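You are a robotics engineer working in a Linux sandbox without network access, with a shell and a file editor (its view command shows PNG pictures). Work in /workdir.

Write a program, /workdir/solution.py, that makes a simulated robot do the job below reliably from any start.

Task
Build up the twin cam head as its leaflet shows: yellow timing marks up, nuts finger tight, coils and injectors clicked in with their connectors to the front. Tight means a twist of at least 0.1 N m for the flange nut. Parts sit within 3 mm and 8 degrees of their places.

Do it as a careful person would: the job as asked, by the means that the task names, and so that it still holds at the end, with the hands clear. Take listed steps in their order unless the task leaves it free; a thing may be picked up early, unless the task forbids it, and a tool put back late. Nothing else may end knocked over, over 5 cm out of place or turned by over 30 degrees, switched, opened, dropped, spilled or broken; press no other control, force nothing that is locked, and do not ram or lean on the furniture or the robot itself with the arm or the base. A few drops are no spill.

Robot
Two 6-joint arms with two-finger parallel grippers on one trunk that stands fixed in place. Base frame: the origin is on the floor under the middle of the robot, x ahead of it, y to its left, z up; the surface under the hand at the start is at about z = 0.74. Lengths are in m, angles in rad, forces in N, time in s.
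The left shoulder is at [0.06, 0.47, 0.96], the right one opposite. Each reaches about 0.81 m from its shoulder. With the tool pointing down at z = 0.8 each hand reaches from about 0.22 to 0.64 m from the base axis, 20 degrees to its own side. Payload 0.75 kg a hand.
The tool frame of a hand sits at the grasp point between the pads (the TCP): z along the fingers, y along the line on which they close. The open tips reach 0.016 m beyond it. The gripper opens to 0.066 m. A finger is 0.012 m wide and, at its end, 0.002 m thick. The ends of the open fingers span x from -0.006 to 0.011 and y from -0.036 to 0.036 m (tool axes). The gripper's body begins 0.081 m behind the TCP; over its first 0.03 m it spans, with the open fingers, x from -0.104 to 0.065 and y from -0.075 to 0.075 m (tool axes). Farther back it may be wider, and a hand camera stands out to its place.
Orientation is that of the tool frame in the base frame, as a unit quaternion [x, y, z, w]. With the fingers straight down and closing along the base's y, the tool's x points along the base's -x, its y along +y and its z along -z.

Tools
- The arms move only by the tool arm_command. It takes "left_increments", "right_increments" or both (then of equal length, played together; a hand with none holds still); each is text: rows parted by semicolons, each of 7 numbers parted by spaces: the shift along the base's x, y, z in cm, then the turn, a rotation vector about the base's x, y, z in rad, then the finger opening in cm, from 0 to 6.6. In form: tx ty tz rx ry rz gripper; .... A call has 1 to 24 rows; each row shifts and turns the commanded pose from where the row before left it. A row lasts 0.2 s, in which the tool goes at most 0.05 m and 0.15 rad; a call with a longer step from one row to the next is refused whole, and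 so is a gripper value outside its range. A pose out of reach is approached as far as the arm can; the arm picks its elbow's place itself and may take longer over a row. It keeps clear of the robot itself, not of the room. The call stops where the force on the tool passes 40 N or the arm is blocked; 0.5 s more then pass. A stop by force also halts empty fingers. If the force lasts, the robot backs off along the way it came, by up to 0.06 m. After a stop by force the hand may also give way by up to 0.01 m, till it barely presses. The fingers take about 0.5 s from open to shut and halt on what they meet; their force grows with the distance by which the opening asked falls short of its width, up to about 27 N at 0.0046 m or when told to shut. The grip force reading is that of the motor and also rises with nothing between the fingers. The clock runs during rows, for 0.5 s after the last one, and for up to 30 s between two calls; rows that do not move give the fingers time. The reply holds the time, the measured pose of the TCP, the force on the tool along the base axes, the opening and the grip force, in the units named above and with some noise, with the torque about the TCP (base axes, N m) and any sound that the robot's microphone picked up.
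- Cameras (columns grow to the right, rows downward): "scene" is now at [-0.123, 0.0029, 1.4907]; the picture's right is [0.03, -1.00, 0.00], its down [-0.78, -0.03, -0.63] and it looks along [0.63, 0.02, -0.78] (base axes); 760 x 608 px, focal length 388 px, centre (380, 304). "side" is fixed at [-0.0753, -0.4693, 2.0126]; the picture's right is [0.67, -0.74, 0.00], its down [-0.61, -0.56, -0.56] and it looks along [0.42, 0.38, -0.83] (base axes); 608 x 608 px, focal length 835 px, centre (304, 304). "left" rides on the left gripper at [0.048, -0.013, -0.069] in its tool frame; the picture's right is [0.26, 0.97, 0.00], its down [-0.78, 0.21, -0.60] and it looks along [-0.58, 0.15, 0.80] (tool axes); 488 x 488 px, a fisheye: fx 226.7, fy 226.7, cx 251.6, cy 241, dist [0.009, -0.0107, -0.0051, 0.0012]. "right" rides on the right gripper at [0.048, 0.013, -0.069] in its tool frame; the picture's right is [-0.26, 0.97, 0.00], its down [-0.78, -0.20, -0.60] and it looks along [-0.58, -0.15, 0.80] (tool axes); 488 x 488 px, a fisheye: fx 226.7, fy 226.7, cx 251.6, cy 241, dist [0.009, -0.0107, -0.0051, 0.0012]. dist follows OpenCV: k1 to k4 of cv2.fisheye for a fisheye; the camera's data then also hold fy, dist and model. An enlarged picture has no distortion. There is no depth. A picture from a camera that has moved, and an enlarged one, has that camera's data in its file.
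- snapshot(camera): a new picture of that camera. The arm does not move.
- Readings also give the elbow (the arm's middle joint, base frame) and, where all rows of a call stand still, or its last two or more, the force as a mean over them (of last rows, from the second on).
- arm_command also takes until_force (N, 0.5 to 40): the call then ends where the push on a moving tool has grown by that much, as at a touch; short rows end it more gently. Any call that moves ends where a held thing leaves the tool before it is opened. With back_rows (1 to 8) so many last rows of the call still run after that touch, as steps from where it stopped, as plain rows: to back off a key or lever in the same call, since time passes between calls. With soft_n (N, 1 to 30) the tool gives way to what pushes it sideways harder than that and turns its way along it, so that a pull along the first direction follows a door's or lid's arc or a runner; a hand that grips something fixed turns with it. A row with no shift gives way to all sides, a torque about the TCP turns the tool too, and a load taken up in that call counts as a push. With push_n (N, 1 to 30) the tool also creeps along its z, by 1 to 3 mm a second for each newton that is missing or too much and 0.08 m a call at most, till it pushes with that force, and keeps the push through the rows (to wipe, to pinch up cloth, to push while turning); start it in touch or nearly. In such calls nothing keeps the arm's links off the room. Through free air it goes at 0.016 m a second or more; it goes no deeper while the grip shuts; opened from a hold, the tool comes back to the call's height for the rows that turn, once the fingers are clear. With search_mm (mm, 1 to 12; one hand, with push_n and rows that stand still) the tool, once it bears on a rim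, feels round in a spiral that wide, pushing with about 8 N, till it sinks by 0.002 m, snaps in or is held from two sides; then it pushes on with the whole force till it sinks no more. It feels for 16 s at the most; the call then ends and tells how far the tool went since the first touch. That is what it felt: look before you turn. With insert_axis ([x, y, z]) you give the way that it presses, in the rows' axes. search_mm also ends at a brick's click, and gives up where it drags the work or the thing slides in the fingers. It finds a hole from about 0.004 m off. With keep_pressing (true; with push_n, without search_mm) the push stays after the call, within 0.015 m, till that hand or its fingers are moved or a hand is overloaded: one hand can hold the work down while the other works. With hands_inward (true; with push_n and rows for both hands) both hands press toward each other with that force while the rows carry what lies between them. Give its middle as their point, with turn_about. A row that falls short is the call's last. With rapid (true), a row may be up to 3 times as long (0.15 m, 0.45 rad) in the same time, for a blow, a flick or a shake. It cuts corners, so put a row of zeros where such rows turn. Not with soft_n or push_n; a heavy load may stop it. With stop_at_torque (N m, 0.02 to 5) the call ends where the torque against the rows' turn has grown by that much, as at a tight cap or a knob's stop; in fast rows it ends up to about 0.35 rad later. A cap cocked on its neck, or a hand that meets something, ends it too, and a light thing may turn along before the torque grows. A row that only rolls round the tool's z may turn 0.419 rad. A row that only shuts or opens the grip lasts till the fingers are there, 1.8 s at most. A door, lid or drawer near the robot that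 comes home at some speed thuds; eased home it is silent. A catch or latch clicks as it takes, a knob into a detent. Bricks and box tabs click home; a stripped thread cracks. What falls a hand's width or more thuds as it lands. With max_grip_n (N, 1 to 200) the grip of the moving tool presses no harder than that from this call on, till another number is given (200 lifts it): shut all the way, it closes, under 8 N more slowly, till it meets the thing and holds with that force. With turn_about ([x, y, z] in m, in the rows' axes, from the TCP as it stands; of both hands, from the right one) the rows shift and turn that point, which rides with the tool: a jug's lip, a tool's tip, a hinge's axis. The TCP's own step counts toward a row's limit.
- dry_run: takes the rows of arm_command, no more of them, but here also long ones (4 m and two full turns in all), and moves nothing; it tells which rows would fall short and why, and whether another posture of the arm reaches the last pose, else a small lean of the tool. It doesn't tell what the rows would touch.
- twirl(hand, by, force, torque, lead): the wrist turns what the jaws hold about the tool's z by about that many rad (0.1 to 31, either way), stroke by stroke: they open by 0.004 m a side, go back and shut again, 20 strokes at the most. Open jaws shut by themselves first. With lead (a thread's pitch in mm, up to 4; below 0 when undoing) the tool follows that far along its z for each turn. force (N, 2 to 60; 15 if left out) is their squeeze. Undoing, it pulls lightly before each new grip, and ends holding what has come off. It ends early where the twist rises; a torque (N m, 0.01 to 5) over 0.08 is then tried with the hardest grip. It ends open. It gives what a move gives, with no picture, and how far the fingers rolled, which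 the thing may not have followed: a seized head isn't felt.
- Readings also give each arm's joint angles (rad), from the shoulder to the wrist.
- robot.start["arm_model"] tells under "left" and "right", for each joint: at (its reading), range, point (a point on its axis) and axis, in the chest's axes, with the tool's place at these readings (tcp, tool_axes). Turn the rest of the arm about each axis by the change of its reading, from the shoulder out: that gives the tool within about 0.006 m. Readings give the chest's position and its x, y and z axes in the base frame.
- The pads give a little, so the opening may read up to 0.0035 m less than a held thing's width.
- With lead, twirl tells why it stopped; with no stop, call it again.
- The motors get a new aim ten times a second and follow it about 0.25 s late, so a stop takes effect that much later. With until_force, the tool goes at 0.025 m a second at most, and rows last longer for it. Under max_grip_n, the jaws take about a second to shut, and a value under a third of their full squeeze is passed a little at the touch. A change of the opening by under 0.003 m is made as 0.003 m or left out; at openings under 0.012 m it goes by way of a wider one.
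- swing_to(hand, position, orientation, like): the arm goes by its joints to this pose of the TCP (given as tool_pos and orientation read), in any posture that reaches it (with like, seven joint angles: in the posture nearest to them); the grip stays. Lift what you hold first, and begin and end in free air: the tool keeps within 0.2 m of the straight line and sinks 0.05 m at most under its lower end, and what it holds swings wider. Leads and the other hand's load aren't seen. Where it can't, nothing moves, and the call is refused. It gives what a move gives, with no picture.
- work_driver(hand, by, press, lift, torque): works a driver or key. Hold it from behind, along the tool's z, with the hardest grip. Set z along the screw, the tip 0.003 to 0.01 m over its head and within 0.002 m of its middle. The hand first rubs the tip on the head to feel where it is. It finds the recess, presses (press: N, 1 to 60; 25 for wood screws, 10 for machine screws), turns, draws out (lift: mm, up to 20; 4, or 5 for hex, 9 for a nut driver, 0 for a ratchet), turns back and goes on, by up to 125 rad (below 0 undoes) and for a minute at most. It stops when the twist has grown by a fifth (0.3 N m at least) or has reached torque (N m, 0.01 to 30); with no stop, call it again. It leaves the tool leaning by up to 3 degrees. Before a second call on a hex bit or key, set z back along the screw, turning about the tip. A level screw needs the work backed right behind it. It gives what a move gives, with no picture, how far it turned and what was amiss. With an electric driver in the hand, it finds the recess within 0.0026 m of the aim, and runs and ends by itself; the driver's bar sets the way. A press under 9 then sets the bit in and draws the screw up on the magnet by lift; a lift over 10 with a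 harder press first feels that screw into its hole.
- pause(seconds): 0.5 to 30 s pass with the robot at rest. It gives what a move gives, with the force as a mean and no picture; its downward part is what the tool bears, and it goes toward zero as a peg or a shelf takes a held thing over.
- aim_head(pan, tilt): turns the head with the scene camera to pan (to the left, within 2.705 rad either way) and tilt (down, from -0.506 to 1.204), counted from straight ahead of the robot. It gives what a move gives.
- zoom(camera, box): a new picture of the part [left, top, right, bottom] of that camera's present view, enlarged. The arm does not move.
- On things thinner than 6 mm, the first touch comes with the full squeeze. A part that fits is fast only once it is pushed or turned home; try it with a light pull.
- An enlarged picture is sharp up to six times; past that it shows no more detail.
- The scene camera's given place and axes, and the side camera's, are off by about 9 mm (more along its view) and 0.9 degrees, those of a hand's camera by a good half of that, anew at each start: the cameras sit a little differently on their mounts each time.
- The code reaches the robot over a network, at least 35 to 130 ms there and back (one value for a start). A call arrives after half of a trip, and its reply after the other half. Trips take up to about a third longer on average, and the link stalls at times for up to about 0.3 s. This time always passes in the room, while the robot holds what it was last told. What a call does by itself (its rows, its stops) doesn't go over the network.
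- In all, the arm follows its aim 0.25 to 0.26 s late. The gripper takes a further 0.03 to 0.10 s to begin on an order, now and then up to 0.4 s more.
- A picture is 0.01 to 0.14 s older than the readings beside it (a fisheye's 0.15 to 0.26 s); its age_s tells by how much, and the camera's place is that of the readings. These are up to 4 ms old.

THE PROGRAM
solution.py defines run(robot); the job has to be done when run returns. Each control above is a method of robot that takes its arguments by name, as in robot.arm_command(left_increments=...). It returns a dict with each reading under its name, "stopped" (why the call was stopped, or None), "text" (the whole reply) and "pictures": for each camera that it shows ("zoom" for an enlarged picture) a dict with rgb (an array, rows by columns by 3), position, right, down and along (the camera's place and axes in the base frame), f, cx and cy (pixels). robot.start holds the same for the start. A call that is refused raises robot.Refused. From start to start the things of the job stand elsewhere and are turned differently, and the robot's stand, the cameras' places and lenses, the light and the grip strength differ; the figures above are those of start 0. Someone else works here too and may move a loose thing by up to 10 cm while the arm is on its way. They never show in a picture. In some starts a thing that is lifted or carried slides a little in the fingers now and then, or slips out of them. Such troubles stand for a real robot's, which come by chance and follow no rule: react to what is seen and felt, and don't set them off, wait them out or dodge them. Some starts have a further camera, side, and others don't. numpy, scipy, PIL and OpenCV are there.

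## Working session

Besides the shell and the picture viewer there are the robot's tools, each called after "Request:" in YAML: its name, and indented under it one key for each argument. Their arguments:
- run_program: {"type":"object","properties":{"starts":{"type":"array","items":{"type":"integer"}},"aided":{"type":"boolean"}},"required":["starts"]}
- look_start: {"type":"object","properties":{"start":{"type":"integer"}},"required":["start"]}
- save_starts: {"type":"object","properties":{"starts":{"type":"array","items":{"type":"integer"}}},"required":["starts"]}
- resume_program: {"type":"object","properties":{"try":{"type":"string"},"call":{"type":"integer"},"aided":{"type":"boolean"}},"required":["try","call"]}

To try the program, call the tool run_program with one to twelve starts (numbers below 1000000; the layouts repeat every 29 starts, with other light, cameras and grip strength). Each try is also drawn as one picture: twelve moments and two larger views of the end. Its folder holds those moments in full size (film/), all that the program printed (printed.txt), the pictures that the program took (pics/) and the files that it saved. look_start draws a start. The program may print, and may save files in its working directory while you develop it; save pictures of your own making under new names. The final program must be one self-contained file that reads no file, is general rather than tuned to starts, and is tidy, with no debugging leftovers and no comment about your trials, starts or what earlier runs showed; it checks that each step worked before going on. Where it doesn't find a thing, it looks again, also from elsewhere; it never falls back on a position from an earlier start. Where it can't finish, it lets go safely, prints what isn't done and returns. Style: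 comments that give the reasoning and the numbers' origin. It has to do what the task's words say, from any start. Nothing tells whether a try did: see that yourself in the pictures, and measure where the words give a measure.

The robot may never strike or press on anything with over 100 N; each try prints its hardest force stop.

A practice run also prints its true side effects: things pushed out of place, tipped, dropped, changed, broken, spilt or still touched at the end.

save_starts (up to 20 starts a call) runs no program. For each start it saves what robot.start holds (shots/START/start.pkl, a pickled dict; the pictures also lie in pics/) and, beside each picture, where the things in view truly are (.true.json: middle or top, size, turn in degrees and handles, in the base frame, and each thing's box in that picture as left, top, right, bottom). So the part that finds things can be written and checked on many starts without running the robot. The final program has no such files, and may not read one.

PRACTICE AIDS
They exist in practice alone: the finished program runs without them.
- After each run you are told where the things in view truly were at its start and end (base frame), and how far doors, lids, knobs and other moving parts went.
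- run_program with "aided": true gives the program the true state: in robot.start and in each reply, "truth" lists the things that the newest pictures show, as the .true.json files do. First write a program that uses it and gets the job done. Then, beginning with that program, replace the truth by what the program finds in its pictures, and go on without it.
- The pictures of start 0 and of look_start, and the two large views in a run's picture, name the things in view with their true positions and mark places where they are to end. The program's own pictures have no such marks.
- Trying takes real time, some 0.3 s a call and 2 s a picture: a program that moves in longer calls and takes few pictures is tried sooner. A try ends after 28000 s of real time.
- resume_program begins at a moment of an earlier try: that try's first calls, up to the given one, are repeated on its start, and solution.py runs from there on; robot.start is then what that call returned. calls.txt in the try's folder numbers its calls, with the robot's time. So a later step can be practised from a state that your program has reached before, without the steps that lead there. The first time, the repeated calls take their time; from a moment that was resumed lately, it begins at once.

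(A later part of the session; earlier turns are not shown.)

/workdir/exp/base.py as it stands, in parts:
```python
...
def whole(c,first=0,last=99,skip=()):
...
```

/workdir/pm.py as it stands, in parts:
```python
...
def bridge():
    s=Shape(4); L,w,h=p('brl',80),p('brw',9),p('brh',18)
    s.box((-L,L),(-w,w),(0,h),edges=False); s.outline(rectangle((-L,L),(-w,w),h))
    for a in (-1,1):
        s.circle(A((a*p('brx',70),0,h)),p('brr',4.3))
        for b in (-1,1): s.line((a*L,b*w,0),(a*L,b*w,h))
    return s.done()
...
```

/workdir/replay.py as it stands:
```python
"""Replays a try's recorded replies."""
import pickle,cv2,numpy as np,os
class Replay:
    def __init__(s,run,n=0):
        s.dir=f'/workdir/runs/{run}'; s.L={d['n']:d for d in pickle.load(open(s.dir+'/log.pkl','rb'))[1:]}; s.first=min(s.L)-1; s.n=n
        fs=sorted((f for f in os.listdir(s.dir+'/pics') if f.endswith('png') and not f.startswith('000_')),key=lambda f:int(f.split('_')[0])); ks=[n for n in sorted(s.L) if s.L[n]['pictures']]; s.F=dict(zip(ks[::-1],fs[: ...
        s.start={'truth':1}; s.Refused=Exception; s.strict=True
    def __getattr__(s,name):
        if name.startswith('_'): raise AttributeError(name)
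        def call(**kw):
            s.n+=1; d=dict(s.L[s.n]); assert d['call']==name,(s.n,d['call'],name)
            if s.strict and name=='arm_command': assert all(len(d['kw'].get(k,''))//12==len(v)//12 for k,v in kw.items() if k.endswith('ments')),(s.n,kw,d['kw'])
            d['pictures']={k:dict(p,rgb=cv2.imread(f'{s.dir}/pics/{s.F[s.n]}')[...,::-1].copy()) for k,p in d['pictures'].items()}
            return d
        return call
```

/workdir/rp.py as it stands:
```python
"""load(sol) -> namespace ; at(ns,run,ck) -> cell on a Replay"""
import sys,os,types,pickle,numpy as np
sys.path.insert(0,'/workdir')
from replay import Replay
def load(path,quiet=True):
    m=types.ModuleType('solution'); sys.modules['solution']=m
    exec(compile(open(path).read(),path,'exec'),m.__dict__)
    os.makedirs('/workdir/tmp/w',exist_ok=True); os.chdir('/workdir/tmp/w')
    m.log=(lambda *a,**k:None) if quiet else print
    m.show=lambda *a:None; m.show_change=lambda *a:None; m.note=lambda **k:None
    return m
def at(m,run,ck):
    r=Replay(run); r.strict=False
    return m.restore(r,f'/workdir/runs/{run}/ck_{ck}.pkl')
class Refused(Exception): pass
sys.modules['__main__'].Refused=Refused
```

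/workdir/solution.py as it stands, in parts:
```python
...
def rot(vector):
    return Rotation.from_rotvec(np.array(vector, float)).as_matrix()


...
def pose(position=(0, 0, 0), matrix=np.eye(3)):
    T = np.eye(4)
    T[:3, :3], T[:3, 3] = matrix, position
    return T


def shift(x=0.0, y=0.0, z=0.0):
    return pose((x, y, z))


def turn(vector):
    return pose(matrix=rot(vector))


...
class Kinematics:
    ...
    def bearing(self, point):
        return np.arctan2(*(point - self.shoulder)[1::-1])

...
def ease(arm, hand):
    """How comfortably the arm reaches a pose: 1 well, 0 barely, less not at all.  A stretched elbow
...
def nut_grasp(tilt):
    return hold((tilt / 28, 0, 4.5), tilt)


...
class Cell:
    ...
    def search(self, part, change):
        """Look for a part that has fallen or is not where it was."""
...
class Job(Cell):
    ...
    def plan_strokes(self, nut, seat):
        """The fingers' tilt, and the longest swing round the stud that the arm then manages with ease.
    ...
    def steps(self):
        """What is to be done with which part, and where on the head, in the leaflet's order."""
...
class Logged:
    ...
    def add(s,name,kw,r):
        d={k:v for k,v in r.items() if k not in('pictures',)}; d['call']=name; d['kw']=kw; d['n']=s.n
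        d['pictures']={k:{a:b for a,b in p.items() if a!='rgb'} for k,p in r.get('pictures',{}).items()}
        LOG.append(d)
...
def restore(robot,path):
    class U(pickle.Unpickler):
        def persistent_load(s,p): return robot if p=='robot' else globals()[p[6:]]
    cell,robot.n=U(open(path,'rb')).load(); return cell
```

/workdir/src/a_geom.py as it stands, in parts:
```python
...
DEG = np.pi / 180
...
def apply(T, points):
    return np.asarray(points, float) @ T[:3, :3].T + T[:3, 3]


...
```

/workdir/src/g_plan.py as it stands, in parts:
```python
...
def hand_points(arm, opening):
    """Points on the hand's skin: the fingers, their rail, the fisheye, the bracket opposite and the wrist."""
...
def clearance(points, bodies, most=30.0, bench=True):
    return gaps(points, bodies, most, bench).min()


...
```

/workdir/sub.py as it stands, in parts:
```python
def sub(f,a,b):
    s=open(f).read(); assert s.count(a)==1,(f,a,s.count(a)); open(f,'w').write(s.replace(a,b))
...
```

```bash
cd /workdir && ls && wc -l src/* && grep -n "plan_strokes" -r src && df -h . | tail -1
```

```text
__pycache__
an1.py
an10.py
an11.py
an12.py
an13.py
an14.py
an15.py
an2.py
an3.py
an4.py
an5.py
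an6.py
an7.py
an8.py
an9.py
ansl.py
calls.py
cases
dev.py
dumpcases.py
ep.py
evlook.py
exp
f.sh
fin.py
fitnut.py
l.sh
lg.sh
lg2.sh
lg3.sh
lib0.py
logwrap.py
m0.py
m1.py
m2.py
m3.py
m4.py
m5.py
m6.py
m7.py
m8.py
m9.py
mk.sh
montage.py
mos.py
nutend.py
old
pics
pm.py
replay.py
rp.py
runs
s1.py
s2.py
s3.py
shots
solution.py
src
st.py
st1.py
st2.py
start0
sub.py
t1.py
t2.py
t3.py
t4.py
t5.py
tmp
   102 src/a_geom.py
   375 src/b_vision.py
   199 src/c_shapes.py
    58 src/d_kin.py
   426 src/e_arm.py
    66 src/f_look.py
   109 src/g_plan.py
   124 src/g_survey.py
    87 src/g_tumble.py
   219 src/h_parts.py
   466 src/i_cell.py
   325 src/j_job.py
    18 src/z_run.py
  2574 total
src/j_job.py:148:    def plan_strokes(self, nut, seat):
src/j_job.py:168:        tilt, swing = self.plan_strokes(nut, seat)
/dev/vda        252G   52G   31G  63% /
```

```bash
cd /workdir && cat src/j_job.py
```

```text
# ---------------------------------------------------------------- the job

class Job(Cell):
    """The leaflet's steps.  The head is within the left arm's reach only, so the right one fetches."""

    def allowed(self, point):
        """Whether a part may be taken from there.  The kit lies round the head; farther off stands other
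        work, with nuts of its own."""
        return NEAREST < point[0] < FARTHEST and (not self.things or np.linalg.norm((point - self.head.T[:3, 3])[:2]) < 660)

    def survey(self):
        """Find the kit with the scene camera; if something is missing, look again from another angle
        and with another guess at the camera's height."""
        self.park(self.left, self.right)
        for setting in ((0, 0.85, 0), (0.15, 0.75, 25), (-0.15, 0.95, -25), (0, 0.9, 0)):
            self.scene = Scene(self.robot, *setting)
            try:
                return self.find_kit(self.scene.tiles())
            except self.setbacks as trouble:
                log(trouble)
                missing = trouble
        raise missing

    def find_kit(self, tiles):
        views, self.things = [view for view, _ in tiles], []
        self.head, tray, stand, cradle = fixtures = [
            Body(name, np.eye(4), shape()) for name, shape in
            (("head", head_shape), ("tray", tray_shape), ("stand", stand_shape), ("cradle", cradle_shape))]
        self.tappets = [Tappet(shift(x, y, 2.8), tray) for x in (28, -28) for y in (-78, -26, 26, 78)]
        self.injectors = [Injector(shift(0, y, 66.4), stand) for y in (82, 36)]
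        self.coils = [Coil(shift(0, y, 109.2), stand) for y in (-18, -78)]
        self.camshafts = [Camshaft(shift(x, 0, 33.4), cradle) for x in (-32, 32)]
        stock = self.tappets + self.injectors + self.coils + self.camshafts
        for k, fixture in enumerate(fixtures):
            bodies = [fixture] + [part for part in stock if part.parent is fixture]
            plans = [Plan(view, middle, 360, 2) for view, middle in tiles]
            if not any(locate(plans, bodies, rests, self.things, self.allowed, 3, up=3 if k else 10) > 0.62
                       for rests in np.array_split(standing(3), 15)):
                raise Trouble(f"the {fixture.name} is nowhere to be seen")
            self.things += bodies
            q = self.scene.level(views, fixtures[:k + 1], self.things)
            log('level', fixture.name, '%.2f' % q, six(to_six(fixture.T)))
        for part in stock:
            part.attach(None)
        Fit(views, stock, {part: part.lying for part in stock}, self.things, (3, 2, 1.5, 1))
        self.marks = list(self.things)
        self.bridges, self.nuts = [Bridge(), Bridge()], [Nut() for _ in STUDS]
        for part in self.bridges + self.nuts:
            if not self.discover(tiles, part, self.things):
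                raise Trouble(f"a {part.name} is nowhere to be seen")
            log('found', part.name, six(to_six(shift(595, 125, 740) @ inv(self.head.T) @ part.T)))
            self.things.append(part)
        for shaft in self.camshafts:
            red, _, blue = views[1].colours(views[1].project(shaft.T[:3, 3] + 8 * Z))
            shaft.side = 1 if red > blue else -1       # blue goes to the inlet's side, red to the exhaust's
            log('band', red, blue)
        for parts in (self.camshafts, self.bridges, self.nuts):     # the near ones lie in the way of the far ones
            parts.sort(key=lambda part: part.centre[0])
        overview = self.scene.overview()
        for part in self.parts():
            part.origin, part.before = part.centre, overview

    def calibrate(self):
        """Teach each arm where its hand truly is, from its camera's views of the kit."""
        head = self.head.T[:3, 3]
        sights = {self.left: ((-145, 205, 190, -20, 15), (-65, 95, 190, -30, 35), (5, 25, 190, -45, 45)),
                  self.right: ((-75, -225, 190, 45, 35), (-55, -375, 160, 15, 25), (-215, -165, 130, 35, 38))}
        for arm, poses in sights.items():
            mounted, good = find_camera_mount(arm), 0
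            for *offset, azimuth, tilt in poses * 2:
                arm.opening = 36
                arm.go(pose(head + offset, aim(azimuth * DEG, tilt * DEG)))
                mounted = mounted or find_camera_mount(arm)     # now against another background
                before = arm.hand.T
                fit = sight(arm, self.marks, arm.snapshot()) if mounted else None
                log('sight', fit and round(fit.quality(), 2), six(difference(arm.hand.T, before)))
                if fit:
                    arm.seen(fit.covariance[arm.hand])
                    good += 1
                if good == 3:
                    break
            else:
                raise Trouble(f"the {arm.side} camera does not show the kit")
            self.park(arm)

    # -- the steps

    def fit_tappet(self, tappet, seat):
        """It is let go when 10 mm deep, and slides down the rest of its 13 mm."""
        arm = self.left
        if not tappet.placed:
            self.take(tappet, [shift(z=2) @ seat], tappet.fit)
            seat = shift(z=-2) @ self.best_turn(arm, tappet, shift(z=2) @ seat, inv(tappet.T))[0]
            self.put_in(arm, shift(z=13) @ seat, np.zeros(3), 9.5, tappet.gripped)
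            tappet.placed = True
            self.let_go(arm, 35)
            arm.go(within_reach(arm, shift(z=20) @ arm.hand.T), pace=10)
        self.check_seated(arm, tappet, seat, (0.3, 0.3, 3, 0.02, 0.02, 0.001))

    def fit_camshaft(self, shaft, seat):
        arm = self.left
        if not shaft.placed:
            self.take(shaft, [seat], shaft.fit)
            self.lay_in(shaft, seat)
            shaft.placed = True
            self.let_go(arm, 33)
        self.check_seated(arm, shaft, seat, (1, 1, 2, 0.01, 0.05, 0.01))
        self.park(arm)
        if not shaft.agrees(self.scene.view(apply(seat, 122 * Y), 80)):     # its tail fits either way up
            shaft.T, shaft.placed = seat @ turn(np.pi * Y), False
            raise Trouble("the camshaft's timing mark is not up")

    def lay_in(self, shaft, seat):
        """Its flat tail meets its slot 14.5 mm above the saddles, with 2 mm of play, and 7 mm above them
        its thrust collars have as much between the bearing walls.  It is lined up before each."""
        arm, ends = self.left, np.array([(0, -115, 0), (0, 95, 0)])

        def lower(heights, highest, within):
            for height in heights:
                arm.go(shift(z=height) @ seat @ inv(shaft.T), pace=4, free=height > 16)
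                log('   lower', height, six(difference(shaft.world, seat)), arm.force)
                misses = apply(shaft.world, ends) - apply(seat, ends)
                if misses[:, 2].max() < highest and np.abs(misses[:, :2]).max() < within:
                    break
            return misses[:, 2].max() < highest

        travel(arm, shift(z=42) @ seat @ inv(shaft.T), self.others())
        for _ in range(5):
            self.look(arm, shaft, shaft.gripped)
            lower((32, 25, 22, 19, 20, 19), 23, 1.2)
            if lower((10, 9, 8), 12.5, 1.0) and lower((1, -1), 3, 2):
                return
            arm.go(shift(z=30) @ seat @ inv(shaft.T), pace=4, free=False)
        raise Trouble("the camshaft does not go in")

    def fit_bridge(self, bridge, seat):
        arm, rise = self.left, STUD_TIP - SADDLE
        if not bridge.placed:
            self.take(bridge, [seat], bridge.fit)
            seat = self.best_turn(arm, bridge, seat, inv(bridge.T))[0]
            self.put_in(arm, shift(z=rise) @ seat, np.array([(-70, 0, 0), (70, 0, 0)]), rise - 2, bridge.gripped)
            bridge.placed = True
            self.let_go(arm, 28)
        self.check_seated(arm, bridge, seat, (1, 1, 2, 0.01, 0.02, 0.01))

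    def plan_strokes(self, nut, seat):
        """The fingers' tilt, and the longest swing round the stud that the arm then manages with ease.
        Closing fingers turn a nut on by the 15 degrees that bring its flats in line, so a swing of 45
        degrees takes it from flat to flat."""
        arm, plans = self.left, []
        near = [b for b in self.others(nut) if np.linalg.norm(b.T[:3, 3] - seat[:3, 3]) < 200]
        for swing, tilt in itertools.product((45, 105), range(20, 57, 2)):
            hands = [shift(z=z) @ seat @ turn(a * swing * DEG * Z) @ nut_grasp(tilt) for a, z in ((-0.5, 0), (0, 8), (0.5, 8))]
            least = min(ease(arm, T) for T in hands)
            if least > 0:
                room = min(clearance(apply(T, hand_points(arm, 28)), near, 3) for T in hands)
                plans.append((min(least, 0.7) + swing / 400 * (least > 0.45) - (room < 1.5) - tilt / 2000, tilt, swing * DEG))
        if not plans:
            raise Trouble("a stud is out of reach")
        log(' strokes', max(plans)[:2], max(plans)[2] / DEG)
        return max(plans)[1:]

    def fit_nut(self, nut, started):
        arm, foot = self.left, started[:3, 3] - NUT_TRAVEL * Z
        seat = pose(foot, rot(arm.kinematics.bearing(foot) * Z))
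        tilt, swing = self.plan_strokes(nut, seat)
        if nut.placed:
            nut.placed = next(self.inspect(arm, nut, nut.T, (0.3, 0.3, 2.5, 0.003, 0.003, 0.25)), None) is not None
            if not nut.placed:
                raise Trouble("the nut is not on its stud")
            nut.T = pose(foot + np.clip(nut.T[2, 3] - foot[2], 0, NUT_TRAVEL) * Z, nut.T[:3, :3])
            start = shift(z=nut.T[2, 3] - foot[2]) @ seat @ turn(swing / 2 * Z) @ nut_grasp(tilt)
            arm.opening = 28
            travel(arm, within_reach(arm, backed(start, 20)), self.others())
            arm.go(backed(start, 8), pace=6)
            arm.sink(np.zeros(3), start[:3, 3], 1.3, back=unit(backed(start, 1)[:3, 3] - start[:3, 3]), tries=5)
        else:
            self.take(nut, [], [nut_grasp(min(tilt, 54))])
            self.start_nut(nut, seat)
        try:
            self.run_down(nut, seat, nut_grasp(tilt), swing)
        finally:
            self.let_go(arm, 28)

    def start_nut(self, nut, seat):
        """Its chamfer takes the stud's tip 2 mm deep, before the threads meet."""
        arm, started = self.left, shift(z=NUT_TRAVEL) @ seat
        self.put_in(arm, shift(z=2) @ started, np.zeros(3), 1.0, nut.gripped, within=0.6)
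        arm.slide(nut.T[:3, 3], (0, 0, -2), free=False)
        self.look(arm, nut, nut.gripped)
        miss = difference(nut.world, started)
        log('  ON?', six(miss))
        if not -0.9 < miss[2] < 1.3 or np.linalg.norm(miss[:2]) > 2.5:
            arm.go(shift(z=14) @ arm.hand.T, pace=5, free=False)
            raise Trouble("the nut is not on its stud")
        nut.attach(None)
        arm.held, nut.placed, nut.T = None, True, started

    def run_down(self, nut, seat, grasp, swing):
        """Turn the nut, stroke by stroke, till it is down and stays put while the fingers are dragged
        round its corners.  That takes about 0.2 N m, and forces them apart by up to 2 mm."""
        arm, foot, middle = self.left, seat[:3, 3], yaw_of(seat)
        height, unseen, seen, stuck, last, bias = nut.T[2, 3] - foot[2], 0.0, None, 0, False, np.zeros(3)
        for count in range(90):
            # The last strokes end at two angles in turn: a nut that follows them can't look unmoved.
            last = last or height < 0.5
            angle = wrap(azimuth_of(arm.hand.T) - middle) + swing / 2 - 14 * DEG * (last and count % 2)
            while angle > 5 * DEG and ease(arm, about(foot, -angle) @ arm.hand.T) < -0.2:
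                angle -= 3 * DEG
            arm.orbit(arm.hand.T, foot, -angle, PITCH * angle / (2 * np.pi), free=False, opening=0, push=np.r_[-Z, 0, 0, 0])
            if not NUT_FLATS - 3.5 < arm.width < NUT_FLATS + 3:     # it measures 15 mm across its corners
                raise Trouble("the fingers missed the nut")
            forced, drop, yaw = arm.width > NUT_FLATS, PITCH * (angle + 15 * DEG) / (2 * np.pi), azimuth_of(arm.hand.T)
            height, unseen = max(height - drop, 0), unseen + drop
            nut.T = pose(foot + height * Z, rot(yaw * Z))
            log('  stroke %.0f w %.1f h %.1f' % (angle / DEG, arm.width, height), 't', arm.reply['t'], end=' ')
            if height < 1.0:
                swing = 45 * DEG
            goal = shift(z=height) @ seat @ turn(swing / 2 * Z) @ grasp
            back = wrap(middle - azimuth_of(arm.hand.T)) + swing / 2
            arm.orbit(about(foot, -back) @ shift(*bias) @ goal, foot, back, opening=28)
            bias = np.clip(bias - 0.4 * (arm.hand.T - goal)[:3, 3], -2, 2)
            log('back', (arm.hand.T - goal)[:3, 3])
            if unseen > PITCH or forced or last:
                unseen = 0.0
                if self.look(arm, nut, (0.3, 0.3, 0.7, 0.003, 0.003, 0.25)) < 0.35:
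                    raise Trouble("the nut is not on its stud")
                height = max(height + np.clip(nut.T[2, 3] - foot[2] - 0.3 - height, -0.7, 0.7), 0)     # it looks 0.3 mm too high
                last = (last or forced) and height < 1.2
                unmoved = last and seen is not None and abs(wrap(yaw_of(nut.T) - seen, 60 * DEG)) < 5 * DEG
                stuck, seen = (stuck + 1) * unmoved, yaw_of(nut.T)
                log('   height %.2f seen %.2f yaw %.0f' % (height, nut.T[2, 3] - foot[2], seen / DEG), stuck, nut_truth(self, arm, foot))
                goal = shift(z=height) @ seat @ turn(swing / 2 * Z) @ grasp
                if stuck == 2:
                    log('  TIGHT')
                    return
            for _ in range(3):
                if np.linalg.norm((goal - arm.hand.T)[:3, 3]) > 1.8:
                    arm.slide(np.zeros(3), (goal - arm.hand.T)[:3, 3], upright=1)
            if np.linalg.norm((goal - arm.hand.T)[:3, 3]) > 5:
                raise Trouble("the fingers do not get to the nut")
        raise Trouble("the nut does not get tight")

    def click_in(self, part, seat):
        """Push an injector or a coil down its bore till it is heard to snap in: first while holding it, and
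        since it slides through the pads at about 20 N, then on its top."""
        arm, mouth, doubts = self.left, shift(z=part.depth) @ seat, (0.5, 0.5, 3, 0.01, 0.01, 0.05)
        if not part.placed:
            self.take(part, [mouth, seat], part.fit)
            # Its dark tip shows well against the bench, but not against the bore.
            travel(arm, shift(-105, 155, 67 + part.length) @ self.head.T @ inv(part.T), self.others())
            self.look(arm, part, part.gripped)
            self.put_in(arm, mouth, -part.length * Z, min(part.depth - 4, 19), (0.3, 0.1, 0.3, 0.002, 0.002, 0.005), within=0.5)
            part.placed, arm.heard = True, ""
            for short in (14, 3, -1):
                if part.world[2, 3] > seat[2, 3] + short + 1:
                    arm.go(shift(z=short) @ seat @ inv(part.T), pace=6, free=False)
                    log('   deeper', six(difference(part.world, seat)), arm.force)
            arm.snap_in(apply(part.T, -40 * Z), (8, 13, 17, 20))
            self.let_go(arm, part.opening - 2)
        self.check_seated(arm, part, seat, doubts, proud=6)
        if "snap" not in arm.heard:
            self.push_down(arm, part, (5, 10, 15, 19, 22, 25, 27, 29, 29))
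            self.check_seated(arm, part, seat, doubts)
        if "snap" not in arm.heard:
            raise Trouble(f"the {part.name} did not click")
        arm.heard = ""

    # -- the whole

    def steps(self):
        """What is to be done with which part, and where on the head, in the leaflet's order."""
        steps = [(self.fit_tappet, part, (*bore, DECK - 13)) for part, bore in zip(self.tappets, BORES)]
        steps += [(self.fit_camshaft, part, (45 * part.side, 0, SADDLE)) for part in self.camshafts]
        steps += [(self.fit_bridge, part, (0, y, SADDLE)) for part, y in zip(self.bridges, (-95, 95))]
        steps += [(self.fit_nut, part, (*stud, SADDLE + BRIDGE_HEIGHT + NUT_TRAVEL)) for part, stud in zip(self.nuts, STUDS)]
        for parts, places, rim in ((self.injectors, PORTS, BOSS_TOP), (self.coils, WELLS, WELL_TOP)):
            steps += [(self.click_in, part, (*place, rim + part.length - part.depth)) for part, place in zip(parts, places)]
        return [(step, part, self.head.T @ shift(*place)) for step, part, place in steps]

    def do(self, step, part, seat):
        """Try a step again and again, each time from what is then to be seen."""
        for attempt in range(14):
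            log('=====', step.__name__, apply(inv(self.head.T), seat[:3, 3]).round(), 'attempt', attempt, 't', max(self.left.reply['t'], self.right.reply['t']), 'call', self.robot.n)
            try:
                self.free_hands(keep=part if attempt % 2 and part.ready else None)
                if not part.placed and part is not self.left.held:
                    self.find(part)
                return step(part, seat)
            except self.setbacks as trouble:
                log('TROUBLE', trouble, truth_of(self, part))
                report(f"Setback: {trouble}.")
                if part.fallen and np.linalg.norm((part.centre - apply(seat, part.middle))[:2]) < 12:
                    part.T, part.placed, part.fallen = seat, True, False        # it may have dropped into its seat
                elif not (part.fallen or part.placed or part.parent):
                    part.misses += 1
        raise Trouble(f"the {part.name} could not be fitted")

    def free_hands(self, keep=None):
        """Let go of what is in its seat and put down the rest; the left hand may keep one part."""
        for arm in (self.left, self.right):
            if arm.held and arm.held.placed:
                self.let_go(arm, arm.held.opening - 2)
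            elif arm.held and not (arm.held is keep and arm is self.left):
                arm.go(within_reach(arm, shift(z=20) @ arm.hand.T), pace=6, free=False)
                self.put_down(arm)

    def leave(self):
        """End with the hands empty and clear.  What can't be put down properly is lowered onto whatever is below."""
        for action in (self.free_hands, self.lower_and_release, lambda: self.park(self.left, self.right)):
            try:
                action()
            except self.setbacks as trouble:
                print(f"Setback: {trouble}.")

    def lower_and_release(self):
        for arm in (self.left, self.right):
            if arm.held:
                for _ in range(40):
                    before = arm.hand.T[2, 3]
                    if not arm.slide(np.zeros(3), (0, 0, -6), upright=1, free=False) or before - arm.hand.T[2, 3] < 1:
                        break
                self.let_go(arm, arm.held.opening)
```

```bash
cd /workdir && cat tmp/re2.py; cat exp/r1.py; cat sub.py; grep -n "checkpoint" runs/071_start18/log.txt | tail -3; grep -n "def ease" -A22 src/*.py; grep -n "def nut_grasp" -A12 src/*.py; ls runs/*/ck_s11.pkl
```

```text
import sys,glob; sys.path.insert(0,'/workdir')
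from rp import *
m=load('/workdir/solution.py')
class R: pass
c=m.restore(R(),'/workdir/runs/071_start18/ck_s11.pkl'); a=c.left
foot=c.steps()[12][2][:3,3]-7.5*m.Z; seat=m.pose(foot,m.rot(a.kinematics.bearing(foot)*m.Z))
An=(-26,-22.5,-19,-15,0,15,19,22.5,26); print(An)
for t in range(54,63,1):
    print(t,' '.join('%5.2f/%5.2f'%tuple(m.ease(a,m.shift(z=z)@seat@m.turn(k*m.DEG*m.Z)@m.nut_grasp(t)) for z in(0,8)) for k in An),'|',' '.join('%4.1f'%m.clearance(m.apply(seat@m.turn(k*m.DEG*m.Z)@m.nut_grasp(t),m.hand_points(a,28)[176:]),c.others(),20) for k in An))
P=m.hand_points(a,28); T=seat@m.turn(22*m.DEG*m.Z)@m.nut_grasp(61); g=m.gaps(m.apply(T,P),c.others()); print(P[g.argmin()],m.apply(m.inv(c.head.T)@T,P[g.argmin()]))
k=a.kinematics; print(k.low,k.high)
for e in np.arange(0,0.7,0.05):
    _,p,_=k.chain(np.array([0.6,1.1,e,0,0.5,0])); print('%.2f %.1f'%(e,np.linalg.norm(p[4]-p[1])),end='; ')
print()
for run in ('071_start18','071_start16'):
  c=m.restore(R(),f'/workdir/runs/{run}/ck_s07.pkl'); a=c.left; st=c.steps()
  for i in (8,9): print(run,i,[round(float(c.merit_at(a,st[i][1],st[i][2],g)),2) for g in st[i][1].fit])
def experiment(robot):
    c=restore(robot,'/workdir/runs/061_start64/ck_case234.pkl'); k=[s[1] for s in c.steps()].index(c.case['wanted'])
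    _lg=Cell.let_go
    def lg(self,arm,opening,lengthwise=False):
        if not lengthwise: return _lg(self,arm,opening)
        p=arm.held.centre; film(self,'a',p,70); arm.held.attach(None); arm.held=None; arm.grip(opening); film(self,'b',p,70); log('opened',arm.hand.T[:3,3])
        _lg(self,arm,opening,True); film(self,'c',p,70)
    Cell.let_go=lg
    whole(c,k,k)
def sub(f,a,b):
    s=open(f).read(); assert s.count(a)==1,(f,a,s.count(a)); open(f,'w').write(s.replace(a,b))
def between(f,a,b,new):
    s=open(f).read(); i=s.index(a); j=s.index(b,i) if b else len(s); open(f,'w').write(s[:i]+new+s[j:])
676:== checkpoint case855 call 855
684:== checkpoint case869 call 869
691:== checkpoint s12 call 880
src/g_plan.py:62:def ease(arm, hand):
src/g_plan.py-63-    """How comfortably the arm reaches a pose: 1 well, 0 barely, less not at all.  A stretched elbow
src/g_plan.py-64-    and a straight wrist both blow up the scatter of the commands, and the robot keeps the wrist
src/g_plan.py-65-    (215 mm behind the fingertips) and the fingers' rail out of the 170 mm in front of its trunk."""
src/g_plan.py-66-    q = posture(arm, hand)
src/g_plan.py-67-    if q is None:
src/g_plan.py-68-        return -1.0
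src/g_plan.py-69-    nearest = apply(hand, [(0, 0, -215), (0, -65, -115), (0, 65, -115)])[:, 0].min()
src/g_plan.py-70-    return min((q[2] - 0.35) / 0.45, (q[4] - 0.15) / 0.35, (2.3 - abs(q[3])) / 0.5, (2.85 - abs(q[5])) / 0.4,
src/g_plan.py-71-               (arm.kinematics.high[1] - 0.05 - q[1]) / 0.1, (nearest - 175) / 30, 1.0)
src/g_plan.py-72-
src/g_plan.py-73-
src/g_plan.py-74-def within_reach(arm, hand):
src/g_plan.py-75-    """This pose, tipped about the fingertips as little as makes it easy to reach."""
src/g_plan.py-76-    away = hand[:3, 3] - arm.kinematics.shoulder
src/g_plan.py-77-    axis = unit(np.cross(away, Z))
src/g_plan.py-78-    poses = [moved(hand, np.r_[0, 0, 0, axis * angle * DEG]) for angle in (0, 3, -3, 6, -6, 10, -10, 15, -15, 21, -21, 28, -28)]
src/g_plan.py-79-    return next((T for T in poses if ease(arm, T) > 0.2), hand)
src/g_plan.py-80-
src/g_plan.py-81-
src/g_plan.py-82-def poses_along(*stops):
src/g_plan.py-83-    """Poses on the straight ways from stop to stop, 15 mm or 0.1 rad apart at most."""
src/g_plan.py-84-    for a, b in zip(stops, stops[1:]):
src/h_parts.py:182:def nut_grasp(tilt):
src/h_parts.py-183-    return hold((tilt / 28, 0, 4.5), tilt)
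src/h_parts.py-184-
src/h_parts.py-185-
src/h_parts.py-186-class Nut(Part):
src/h_parts.py-187-    name, shape, turns, widths, opening = "nut", nut_shape(), spins(6), (NUT_FLATS, 15), 26
src/h_parts.py-188-    height, stage_yaw, stances = NUT_HEIGHT, -30 * DEG, standing(15, 60)
src/h_parts.py-189-    # The camera sees a held nut edge on, which tells less of its distance and tilt than is known from the grasp.
src/h_parts.py-190-    lying, gripped, plain = (2, 2, 0.3, 0.003, 0.003, 0.1), (0.3, 0.4, 1, 0.008, 0.005, 0.02), 0.55
src/h_parts.py-191-    slopes, rolls, leans, waists, sides, narrow = (-90, 90), spins(18)[:3], (0, 10, 20, 30, 100), (7,), 12, 23
src/h_parts.py-192-    fetch = [hold((0, 0, 5.5), tilt) for tilt in (0, 10, 20, 30)]
src/h_parts.py-193-
src/h_parts.py-194-
runs/063_start58/ck_s11.pkl
runs/063_start59/ck_s11.pkl
runs/063_start61/ck_s11.pkl
runs/063_start62/ck_s11.pkl
runs/063_start63/ck_s11.pkl
runs/063_start68/ck_s11.pkl
runs/063_start69/ck_s11.pkl
runs/063_start70/ck_s11.pkl
runs/064_start100/ck_s11.pkl
runs/064_start101/ck_s11.pkl
runs/064_start30/ck_s11.pkl
runs/064_start88/ck_s11.pkl
runs/064_start89/ck_s11.pkl
runs/064_start90/ck_s11.pkl
runs/064_start91/ck_s11.pkl
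runs/064_start92/ck_s11.pkl
runs/064_start93/ck_s11.pkl
runs/064_start94/ck_s11.pkl
runs/064_start99/ck_s11.pkl
runs/065_start34/ck_s11.pkl
runs/065_start42/ck_s11.pkl
runs/065_start87/ck_s11.pkl
runs/065_start88/ck_s11.pkl
runs/065_start89/ck_s11.pkl
runs/065_start90/ck_s11.pkl
runs/065_start93/ck_s11.pkl
runs/065_start95/ck_s11.pkl
runs/065_start96/ck_s11.pkl
runs/066_start101/ck_s11.pkl
runs/066_start116/ck_s11.pkl
runs/066_start117/ck_s11.pkl
runs/066_start118/ck_s11.pkl
runs/066_start119/ck_s11.pkl
runs/066_start34/ck_s11.pkl
runs/066_start89/ck_s11.pkl
runs/066_start90/ck_s11.pkl
runs/066_start93/ck_s11.pkl
runs/067_start117/ck_s11.pkl
runs/067_start120/ck_s11.pkl
runs/067_start121/ck_s11.pkl
runs/067_start122/ck_s11.pkl
runs/067_start123/ck_s11.pkl
runs/067_start124/ck_s11.pkl
runs/067_start125/ck_s11.pkl
runs/067_start126/ck_s11.pkl
runs/067_start127/ck_s11.pkl
runs/068_start128/ck_s11.pkl
runs/068_start129/ck_s11.pkl
runs/068_start130/ck_s11.pkl
runs/068_start145/ck_s11.pkl
runs/068_start146/ck_s11.pkl
runs/068_start147/ck_s11.pkl
runs/068_start148/ck_s11.pkl
runs/068_start149/ck_s11.pkl
runs/068_start150/ck_s11.pkl
runs/071_start16/ck_s11.pkl
runs/071_start18/ck_s11.pkl
```

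```bash
cd /workdir && python3 - <<'E'
from sub import *
f='src/j_job.py'
sub(f,'''        degrees takes it from flat to flat."""
        arm, plans = self.left, []''','''        degrees takes it from flat to flat.  At the end of the arm's reach 38 have to do, still well past
        the corner at 30, with the hand so flat that its camera barely clears the bridge."""
        arm, plans = self.left, []''')
sub(f,'''        for swing, tilt in itertools.product((45, 105), range(20, 57, 2)):''','''        for swing, tilt in [*itertools.product((45, 105), range(20, 57, 2)), (38, 57), (38, 58), (38, 59)]:''')
sub(f,'''            if least > 0:
                room = min(clearance(apply(T, hand_points(arm, 28)), near, 3) for T in hands)
                plans.append((min(least, 0.7) + swing / 400 * (least > 0.45) - (room < 1.5) - tilt / 2000, tilt, swing * DEG))''',
'''            if least > -0.2:
                room = min(clearance(apply(T, hand_points(arm, 28)), near, 3) for T in hands)
                merit = min(least, 0.7) + swing / 400 * (least > 0.45) if swing >= 45 else min(least, 0.25) - 0.1
                plans.append((merit - (room < 1.5) - tilt / 2000, tilt, swing * DEG))''')
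sub(f,'''                swing = 45 * DEG
''','''                swing = min(swing, 45 * DEG)
''')
E
cat exp/base.py | head -80; cat mk.sh; sed -n 686,700p runs/071_start18/log.txt
```

```text
def draw(view,fit,scale=1.5):
    im=cv2.resize(view.rgb,None,fx=scale,fy=scale,interpolation=cv2.INTER_CUBIC)
    for e in fit.edges:
        if e.view is not view: continue
        for p,a,o,s in zip(e.pixels,e.along,e.offset,e.strength):
            c=(0,255,0) if abs(o)<1 and s>0.15 else (255,0,255)
            p1=((p+0.5-a*1.2)*scale-0.5)*16; p2=((p+0.5+a*1.2)*scale-0.5)*16
            cv2.line(im,tuple(np.round(p1).astype(int)),tuple(np.round(p2).astype(int)),c,1,cv2.LINE_AA,4)
    return im
NSHOW=[0]; MAXBAD=[1]; DUMP=(); CELL=[None]
def show(fit,tag):
    vs=list(dict.fromkeys(e.view for e in fit.edges)); NSHOW[0]+=1; log('  [v%03d]'%NSHOW[0],end='')
    if vs and DUMP and tag in DUMP:
        v=vs[-1]; b=[e.body for e in fit.edges if e.body.name==tag and e.body in fit.free]
        if b: pickle.dump(dict(pic=dict(rgb=v.rgb,f=v.f,cx=v.centre[0],cy=v.centre[1],dist=v.dist,model='fisheye' if v.dist is not None else ''),cam=v.camera.world,part=b[0].world,
            fingers=[f.world for a in (CELL[0].left,CELL[0].right) for f in a.fingers]),open('d%03d_%s.pkl'%(NSHOW[0],tag),'wb'))
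    if vs: cv2.imwrite('v%03d_%s.jpg'%(NSHOW[0],tag),np.hstack([draw(v,fit,732/v.rgb.shape[0])[:730] for v in vs])[...,::-1])
def six(d): return np.r_[d[:3],d[3:]/DEG].round(2)
def nut_truth(c,arm,at):
    if 'truth' not in c.robot.start: return ''
    at=apply(shift(595,125,740)@inv(c.head.T),at)
    tr=[t for t in c.robot.snapshot(camera=arm.side).get('truth',[]) if 'flange nut' in t['name']]
    if not tr: return None
    t=min(tr,key=lambda t:np.linalg.norm(np.array(t['centre'])*1000-at)); return np.array(t['centre'])*1000-at,t['tilt'],t['yaw']
def film(c,tag,at,reach=120):
    v=c.scene.view(at,reach); NSHOW[0]+=1; cv2.imwrite('v%03d_%s.jpg'%(NSHOW[0],tag),v.rgb[...,::-1])
def whole(c,first=0,last=99,skip=()):
    CELL[0]=c; bad=[]
    for k,s in enumerate(c.steps()):
        if first<=k<=last and k not in skip:
            try: c.do(*s)
            except Trouble as t:
                print('FAILED',k,t); log('FAILED',k,t); bad.append(k)
                if len(bad)>MAXBAD[0] or 8<=k<=11: break
                s[1].placed=True
            checkpoint(c,'s%02d'%k)
    c.leave(); film(c,'end',c.head.T[:3,3]+100*Z,170); print('ALL DONE' if not bad else 'NOT DONE',bad)
def truth_of(c,part):
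    if 'truth' not in c.robot.start: return ''
    at=apply(shift(595,125,740)@inv(c.head.T),part.centre); key={'camshaft':'camshaft','tappet':'tappet','bridge':'bridge','nut':'flange nut'}.get(part.name,part.name)
    r=c.robot.snapshot(camera='scene'); NSHOW[0]+=1; cv2.imwrite('v%03d_trouble.jpg'%NSHOW[0],np.asarray(r['pictures']['scene']['rgb'])[...,::-1])
    tr=sorted([t for t in r.get('truth',[]) if key in t['name']],key=lambda t:np.linalg.norm(np.array(t['centre'])*1000-at))[:2]
    return 'v%03d'%NSHOW[0],at.round(),[(np.array(t['centre'])*1000,t['tilt'],t['yaw']) for t in tr]
def report(t): pass
def dump_case(c,wanted,overview):
    if any(p.fallen for p in c.parts()):
        c.case=dict(wanted=wanted,overview=overview); checkpoint(c,'case%d'%c.robot.n); del c.case
def _gs(s): return {k:v for k,v in s.__dict__.items() if k not in('smooth','fields')}
def dump_site(c,part,views,middle,loose):
    n=c.robot.n; others=c.others(*[b for b in c.parts() if b.fallen]); truth=c.robot.snapshot(camera='scene').get('truth')
    pickle.dump(dict(part=part.name,T=part.T,middle=middle,loose=loose,head=c.head.T,truth=truth,others=[(b.name,b.T) for b in others],views=[(v.rgb,v.f,v.centre,v.camera.T,v.dist) for v in views]),open('site%d.pkl'%n,'wb')); log('   [site%d]'%n,end='')
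#!/bin/bash
# mk.sh exp/eN.py : sources up to y_, the experiment and the logging wrapper
cd /workdir; cat src/[a-y]_*.py "$@" logwrap.py > solution.py; python3 -m py_compile solution.py
   [site879]   trials 0.67 0.23 0.28 0.11 0.01 0.19 0.04 0.35
  [v079]   site [ 450.47 -296.15  746.3 ] 20 -> 0.67 [ 450.54 -296.13  745.56] lean 1
  FOUND nut 0.67 False [ 450.54 -296.13  746.3 ] z [0. 0. 1.] 
TROUBLE a stud is out of reach 
FAILED 12 the nut could not be fitted
== checkpoint s12 call 880
PEAK MB 332 cpu 237.360187
```

```bash
cd /workdir && grep -n "checkpoint s11" runs/071_start18/log.txt; cat > exp/r2.py <<'E'
def experiment(robot):
    c=restore(robot,'/workdir/runs/071_start18/ck_s11.pkl'); whole(c,12,19)
E
./mk.sh exp/base.py exp/r2.py; cat > tmp/re3.py <<'E'
import sys,glob,re; sys.path.insert(0,'/workdir')
from rp import *
m=load('/workdir/solution.py')
m.log=lambda *a,**k: None
class R: pass
seen=set()
for p in sorted(glob.glob('/workdir/runs/*/ck_s11.pkl'),reverse=True):
    n=int(re.search(r'start(\d+)',p).group(1))
    if n%29 in seen: continue
    seen.add(n%29)
    try: c=m.restore(R(),p)
    except Exception as e: print(p,e); continue
    a=c.left; out=[]
    for k in (12,13,14,15):
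        foot=c.steps()[k][2][:3,3]-7.5*m.Z; seat=m.pose(foot,m.rot(a.kinematics.bearing(foot)*m.Z))
        t,s=c.plan_strokes(c.steps()[k][1],seat)
        least=min(m.ease(a,m.shift(z=z)@seat@m.turn(q*s*m.Z)@m.nut_grasp(t)) for q,z in((-.5,0),(0,8),(.5,8)))
        out.append('%d/%d %.2f'%(t,round(s/m.DEG),least))
    print(n%29,n,out)
E
python3 tmp/re3.py
```

```text
571:== checkpoint s11 call 653
18 18 ['58/38 0.27', '40/105 0.77', '48/105 0.59', '20/105 1.00']
16 16 ['54/45 0.62', '30/105 0.76', '38/105 0.72', '20/105 1.00']
5 150 ['54/45 0.46', '34/105 0.79', '40/105 0.75', '20/105 1.00']
4 149 ['56/45 0.55', '34/105 0.79', '42/105 0.78', '20/105 1.00']
3 148 ['57/38 0.60', '36/105 0.73', '46/105 0.67', '20/105 1.00']
2 147 ['56/45 0.54', '30/105 0.72', '40/105 0.71', '20/105 1.00']
1 146 ['56/45 0.55', '34/105 0.81', '42/105 0.77', '20/105 1.00']
0 145 ['56/45 0.46', '34/105 0.73', '42/105 0.73', '20/105 1.00']
14 130 ['56/45 0.47', '34/105 0.77', '40/105 0.71', '20/105 1.00']
13 129 ['56/45 0.53', '34/105 0.78', '42/105 0.78', '20/105 1.00']
12 128 ['56/45 0.56', '34/105 0.79', '42/105 0.79', '20/105 1.00']
11 127 ['54/45 0.52', '32/105 0.74', '40/105 0.79', '20/105 1.00']
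10 126 ['56/45 0.47', '34/105 0.70', '42/105 0.70', '20/105 1.00']
9 125 ['56/45 0.45', '36/105 0.80', '44/105 0.73', '20/105 1.00']
8 124 ['57/38 0.60', '36/105 0.74', '44/105 0.70', '20/105 1.00']
7 123 ['56/45 0.39', '34/105 0.71', '42/105 0.70', '20/105 1.00']
6 122 ['56/45 0.55', '34/105 0.74', '42/105 0.79', '20/105 1.00']
```

Request:
resume_program:
  try: "071_start18"
  call: 653
  aided: true

```text
start 18: the program ran to its end; ended at 2727 s after 852 calls; force stops 0; side effects: none; picture: runs/072_start18/film.png
truly, at the start (base frame, m): bucket tappet middle [0.525, 0.325, 0.755], turned -90.0 degrees; bucket tappet middle [0.525, 0.377, 0.755], turned -90.0 degrees; bucket tappet middle [0.525, 0.429, 0.755], turned -90.0 degrees; bucket tappet middle [0.525, 0.481, 0.755], turned -90.0 degrees; bucket tappet middle [0.581, 0.325, 0.755], turned -90.0 degrees; bucket tappet middle [0.581, 0.377, 0.755], turned -90.0 degrees; bucket tappet middle [0.581, 0.429, 0.755], turned -90.0 degrees; bucket tappet middle [0.581, 0.481, 0.755], turned -90.0 degrees; blue banded camshaft middle [0.619, -0.18, 0.773], turned -90.0 degrees; red banded camshaft middle [0.683, -0.18, 0.773], turned -90.0 degrees; bearing bridge middle [0.547, -0.111, 0.749], turned 3.0 degrees; bearing bridge middle [0.425, -0.031, 0.749], turned 15.0 degrees; flange nut middle [0.459, -0.206, 0.746], turned -95.0 degrees; flange nut middle [0.446, -0.293, 0.746], turned -59.0 degrees; flange nut middle [0.502, -0.242, 0.746], turned -70.0 degrees; flange nut middle [0.528, -0.3, 0.746], turned -114.0 degrees
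truly, at the end (base frame, m): bucket tappet middle [0.55, 0.063, 0.823], turned -106.0 degrees; bucket tappet middle [0.55, 0.099, 0.823], turned -89.0 degrees; bucket tappet middle [0.55, 0.151, 0.823], turned -119.0 degrees; bucket tappet middle [0.55, 0.187, 0.823], turned -180.0 degrees; bucket tappet middle [0.64, 0.063, 0.823], turned -90.0 degrees; bucket tappet middle [0.64, 0.099, 0.823], turned -105.0 degrees; bucket tappet middle [0.64, 0.151, 0.823], turned -77.0 degrees; bucket tappet middle [0.64, 0.187, 0.823], turned -105.0 degrees; blue banded camshaft middle [0.55, 0.131, 0.85], turned -90.0 degrees; red banded camshaft middle [0.64, 0.131, 0.85], turned -90.0 degrees; bearing bridge middle [0.595, 0.22, 0.859], turned 90.0 degrees; bearing bridge middle [0.595, 0.03, 0.859], turned 90.0 degrees; flange nut middle [0.525, 0.03, 0.875], turned 29.0 degrees; flange nut middle [0.665, 0.03, 0.875], turned 104.0 degrees; flange nut middle [0.665, 0.22, 0.875], turned 120.0 degrees; flange nut middle [0.525, 0.22, 0.875], turned -16.0 degrees
ALL DONE []
```

```bash
cd /workdir && awk '/=====/{n++} n==1' runs/072_start18/log.txt | cut -c1-200 | (head -30; echo ...; tail -40)
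```

```text
===== fit_nut [ 70. -95. 135.] attempt 0 t 1126.8 call 653
   seam [826.9 258.4] [ 66.9 258.4] 901.4 901.4 [760 608]
  [v001]  spot nut 0.68 [ 0.96 -0.4   0.   -0.    0.    1.89]
 strokes (np.float64(0.121), 58) 38.0
 grasp nut left merit inf tool [ 0.81  0.   -0.59] [4.28 0.   7.74]
 grasp nut left merit -1.04 tool [ 0.81  0.   -0.59] [4.28 0.   7.74]
 grasp nut right merit 0.95 tool [ 0.  0. -1.] [0.  0.  5.5]
   sighted right 0 0.72 found 46 surprise 5 [-1.02  0.87  0.28 -0.51  0.12  0.37] 
   guess 0 0.69
   guess 1 0.64
  [v002]  look nut marks 0.73 part 0.67 0.70 [ 0.73  1.13 -0.04  0.01  0.03 -3.04] hand [-0.26 -0.05  0.19 -0.02 -0.    0.02]
  at [-0.23  0.24 -0.04  0.14 -0.24  0.33]
  grip 12.1 [-0.22  0.14 -0.04  0.01 -0.26  0.32] 32.5
  lifted [ 1.48  1.38 26.24  0.26 -0.49  0.2 ] [ 3.4  1.5 -3.8] t 1149.8 call 667
 put down nut 0 [340.    0.  739.8] lean 0 tool [-0.  0. -1.]
   guess 0 0.73
  [v003]  look nut marks None part 0.75 0.72 [-0.05 -0.08  0.7   0.21  0.27  0.33] hand [0. 0. 0. 0. 0. 0.]
   lower [ 0.31  0.82  4.21 -0.17  0.08  0.15] 2.8
   lower [ 0.67  1.87  1.64 -0.07  0.03  0.16] 3.7
   lower [ 1.35  3.12  1.74  0.13 -0.1   0.16] 5.5
   seam [826.9 258.4] [ 66.9 258.4] 901.4 901.4 [760 608]
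   changed nut [341.35   3.12 746.3 ] 1.00
  [v004]  spot nut 0.81 [ 0.61 -0.47  0.    0.01  0.02 -0.15]
 grasp nut left merit 0.69 tool [ 0.81  0.   -0.59] [4.28 0.   7.74]
 grasp nut left merit 0.69 tool [ 0.81  0.   -0.59] [4.28 0.   7.74]
   sighted left 0 0.82 found 87 surprise 4 [-1.03  0.03  0.46  0.31  0.   -0.21] 
   guess 0 0.84
  [v005]  look nut marks 0.82 part 0.86 0.77 [ 1.06  0.36  0.1  -0.02  0.04  0.19] hand [ 0.16 -0.06 -0.32 -0.02 -0.05 -0.01]
  at [ 0.28 -0.96  0.92 -0.42 -0.76 -0.47]
  grip 12.1 [ 0.45 -1.    1.04 -0.57 -0.77 -0.2 ] 33.2
...
```

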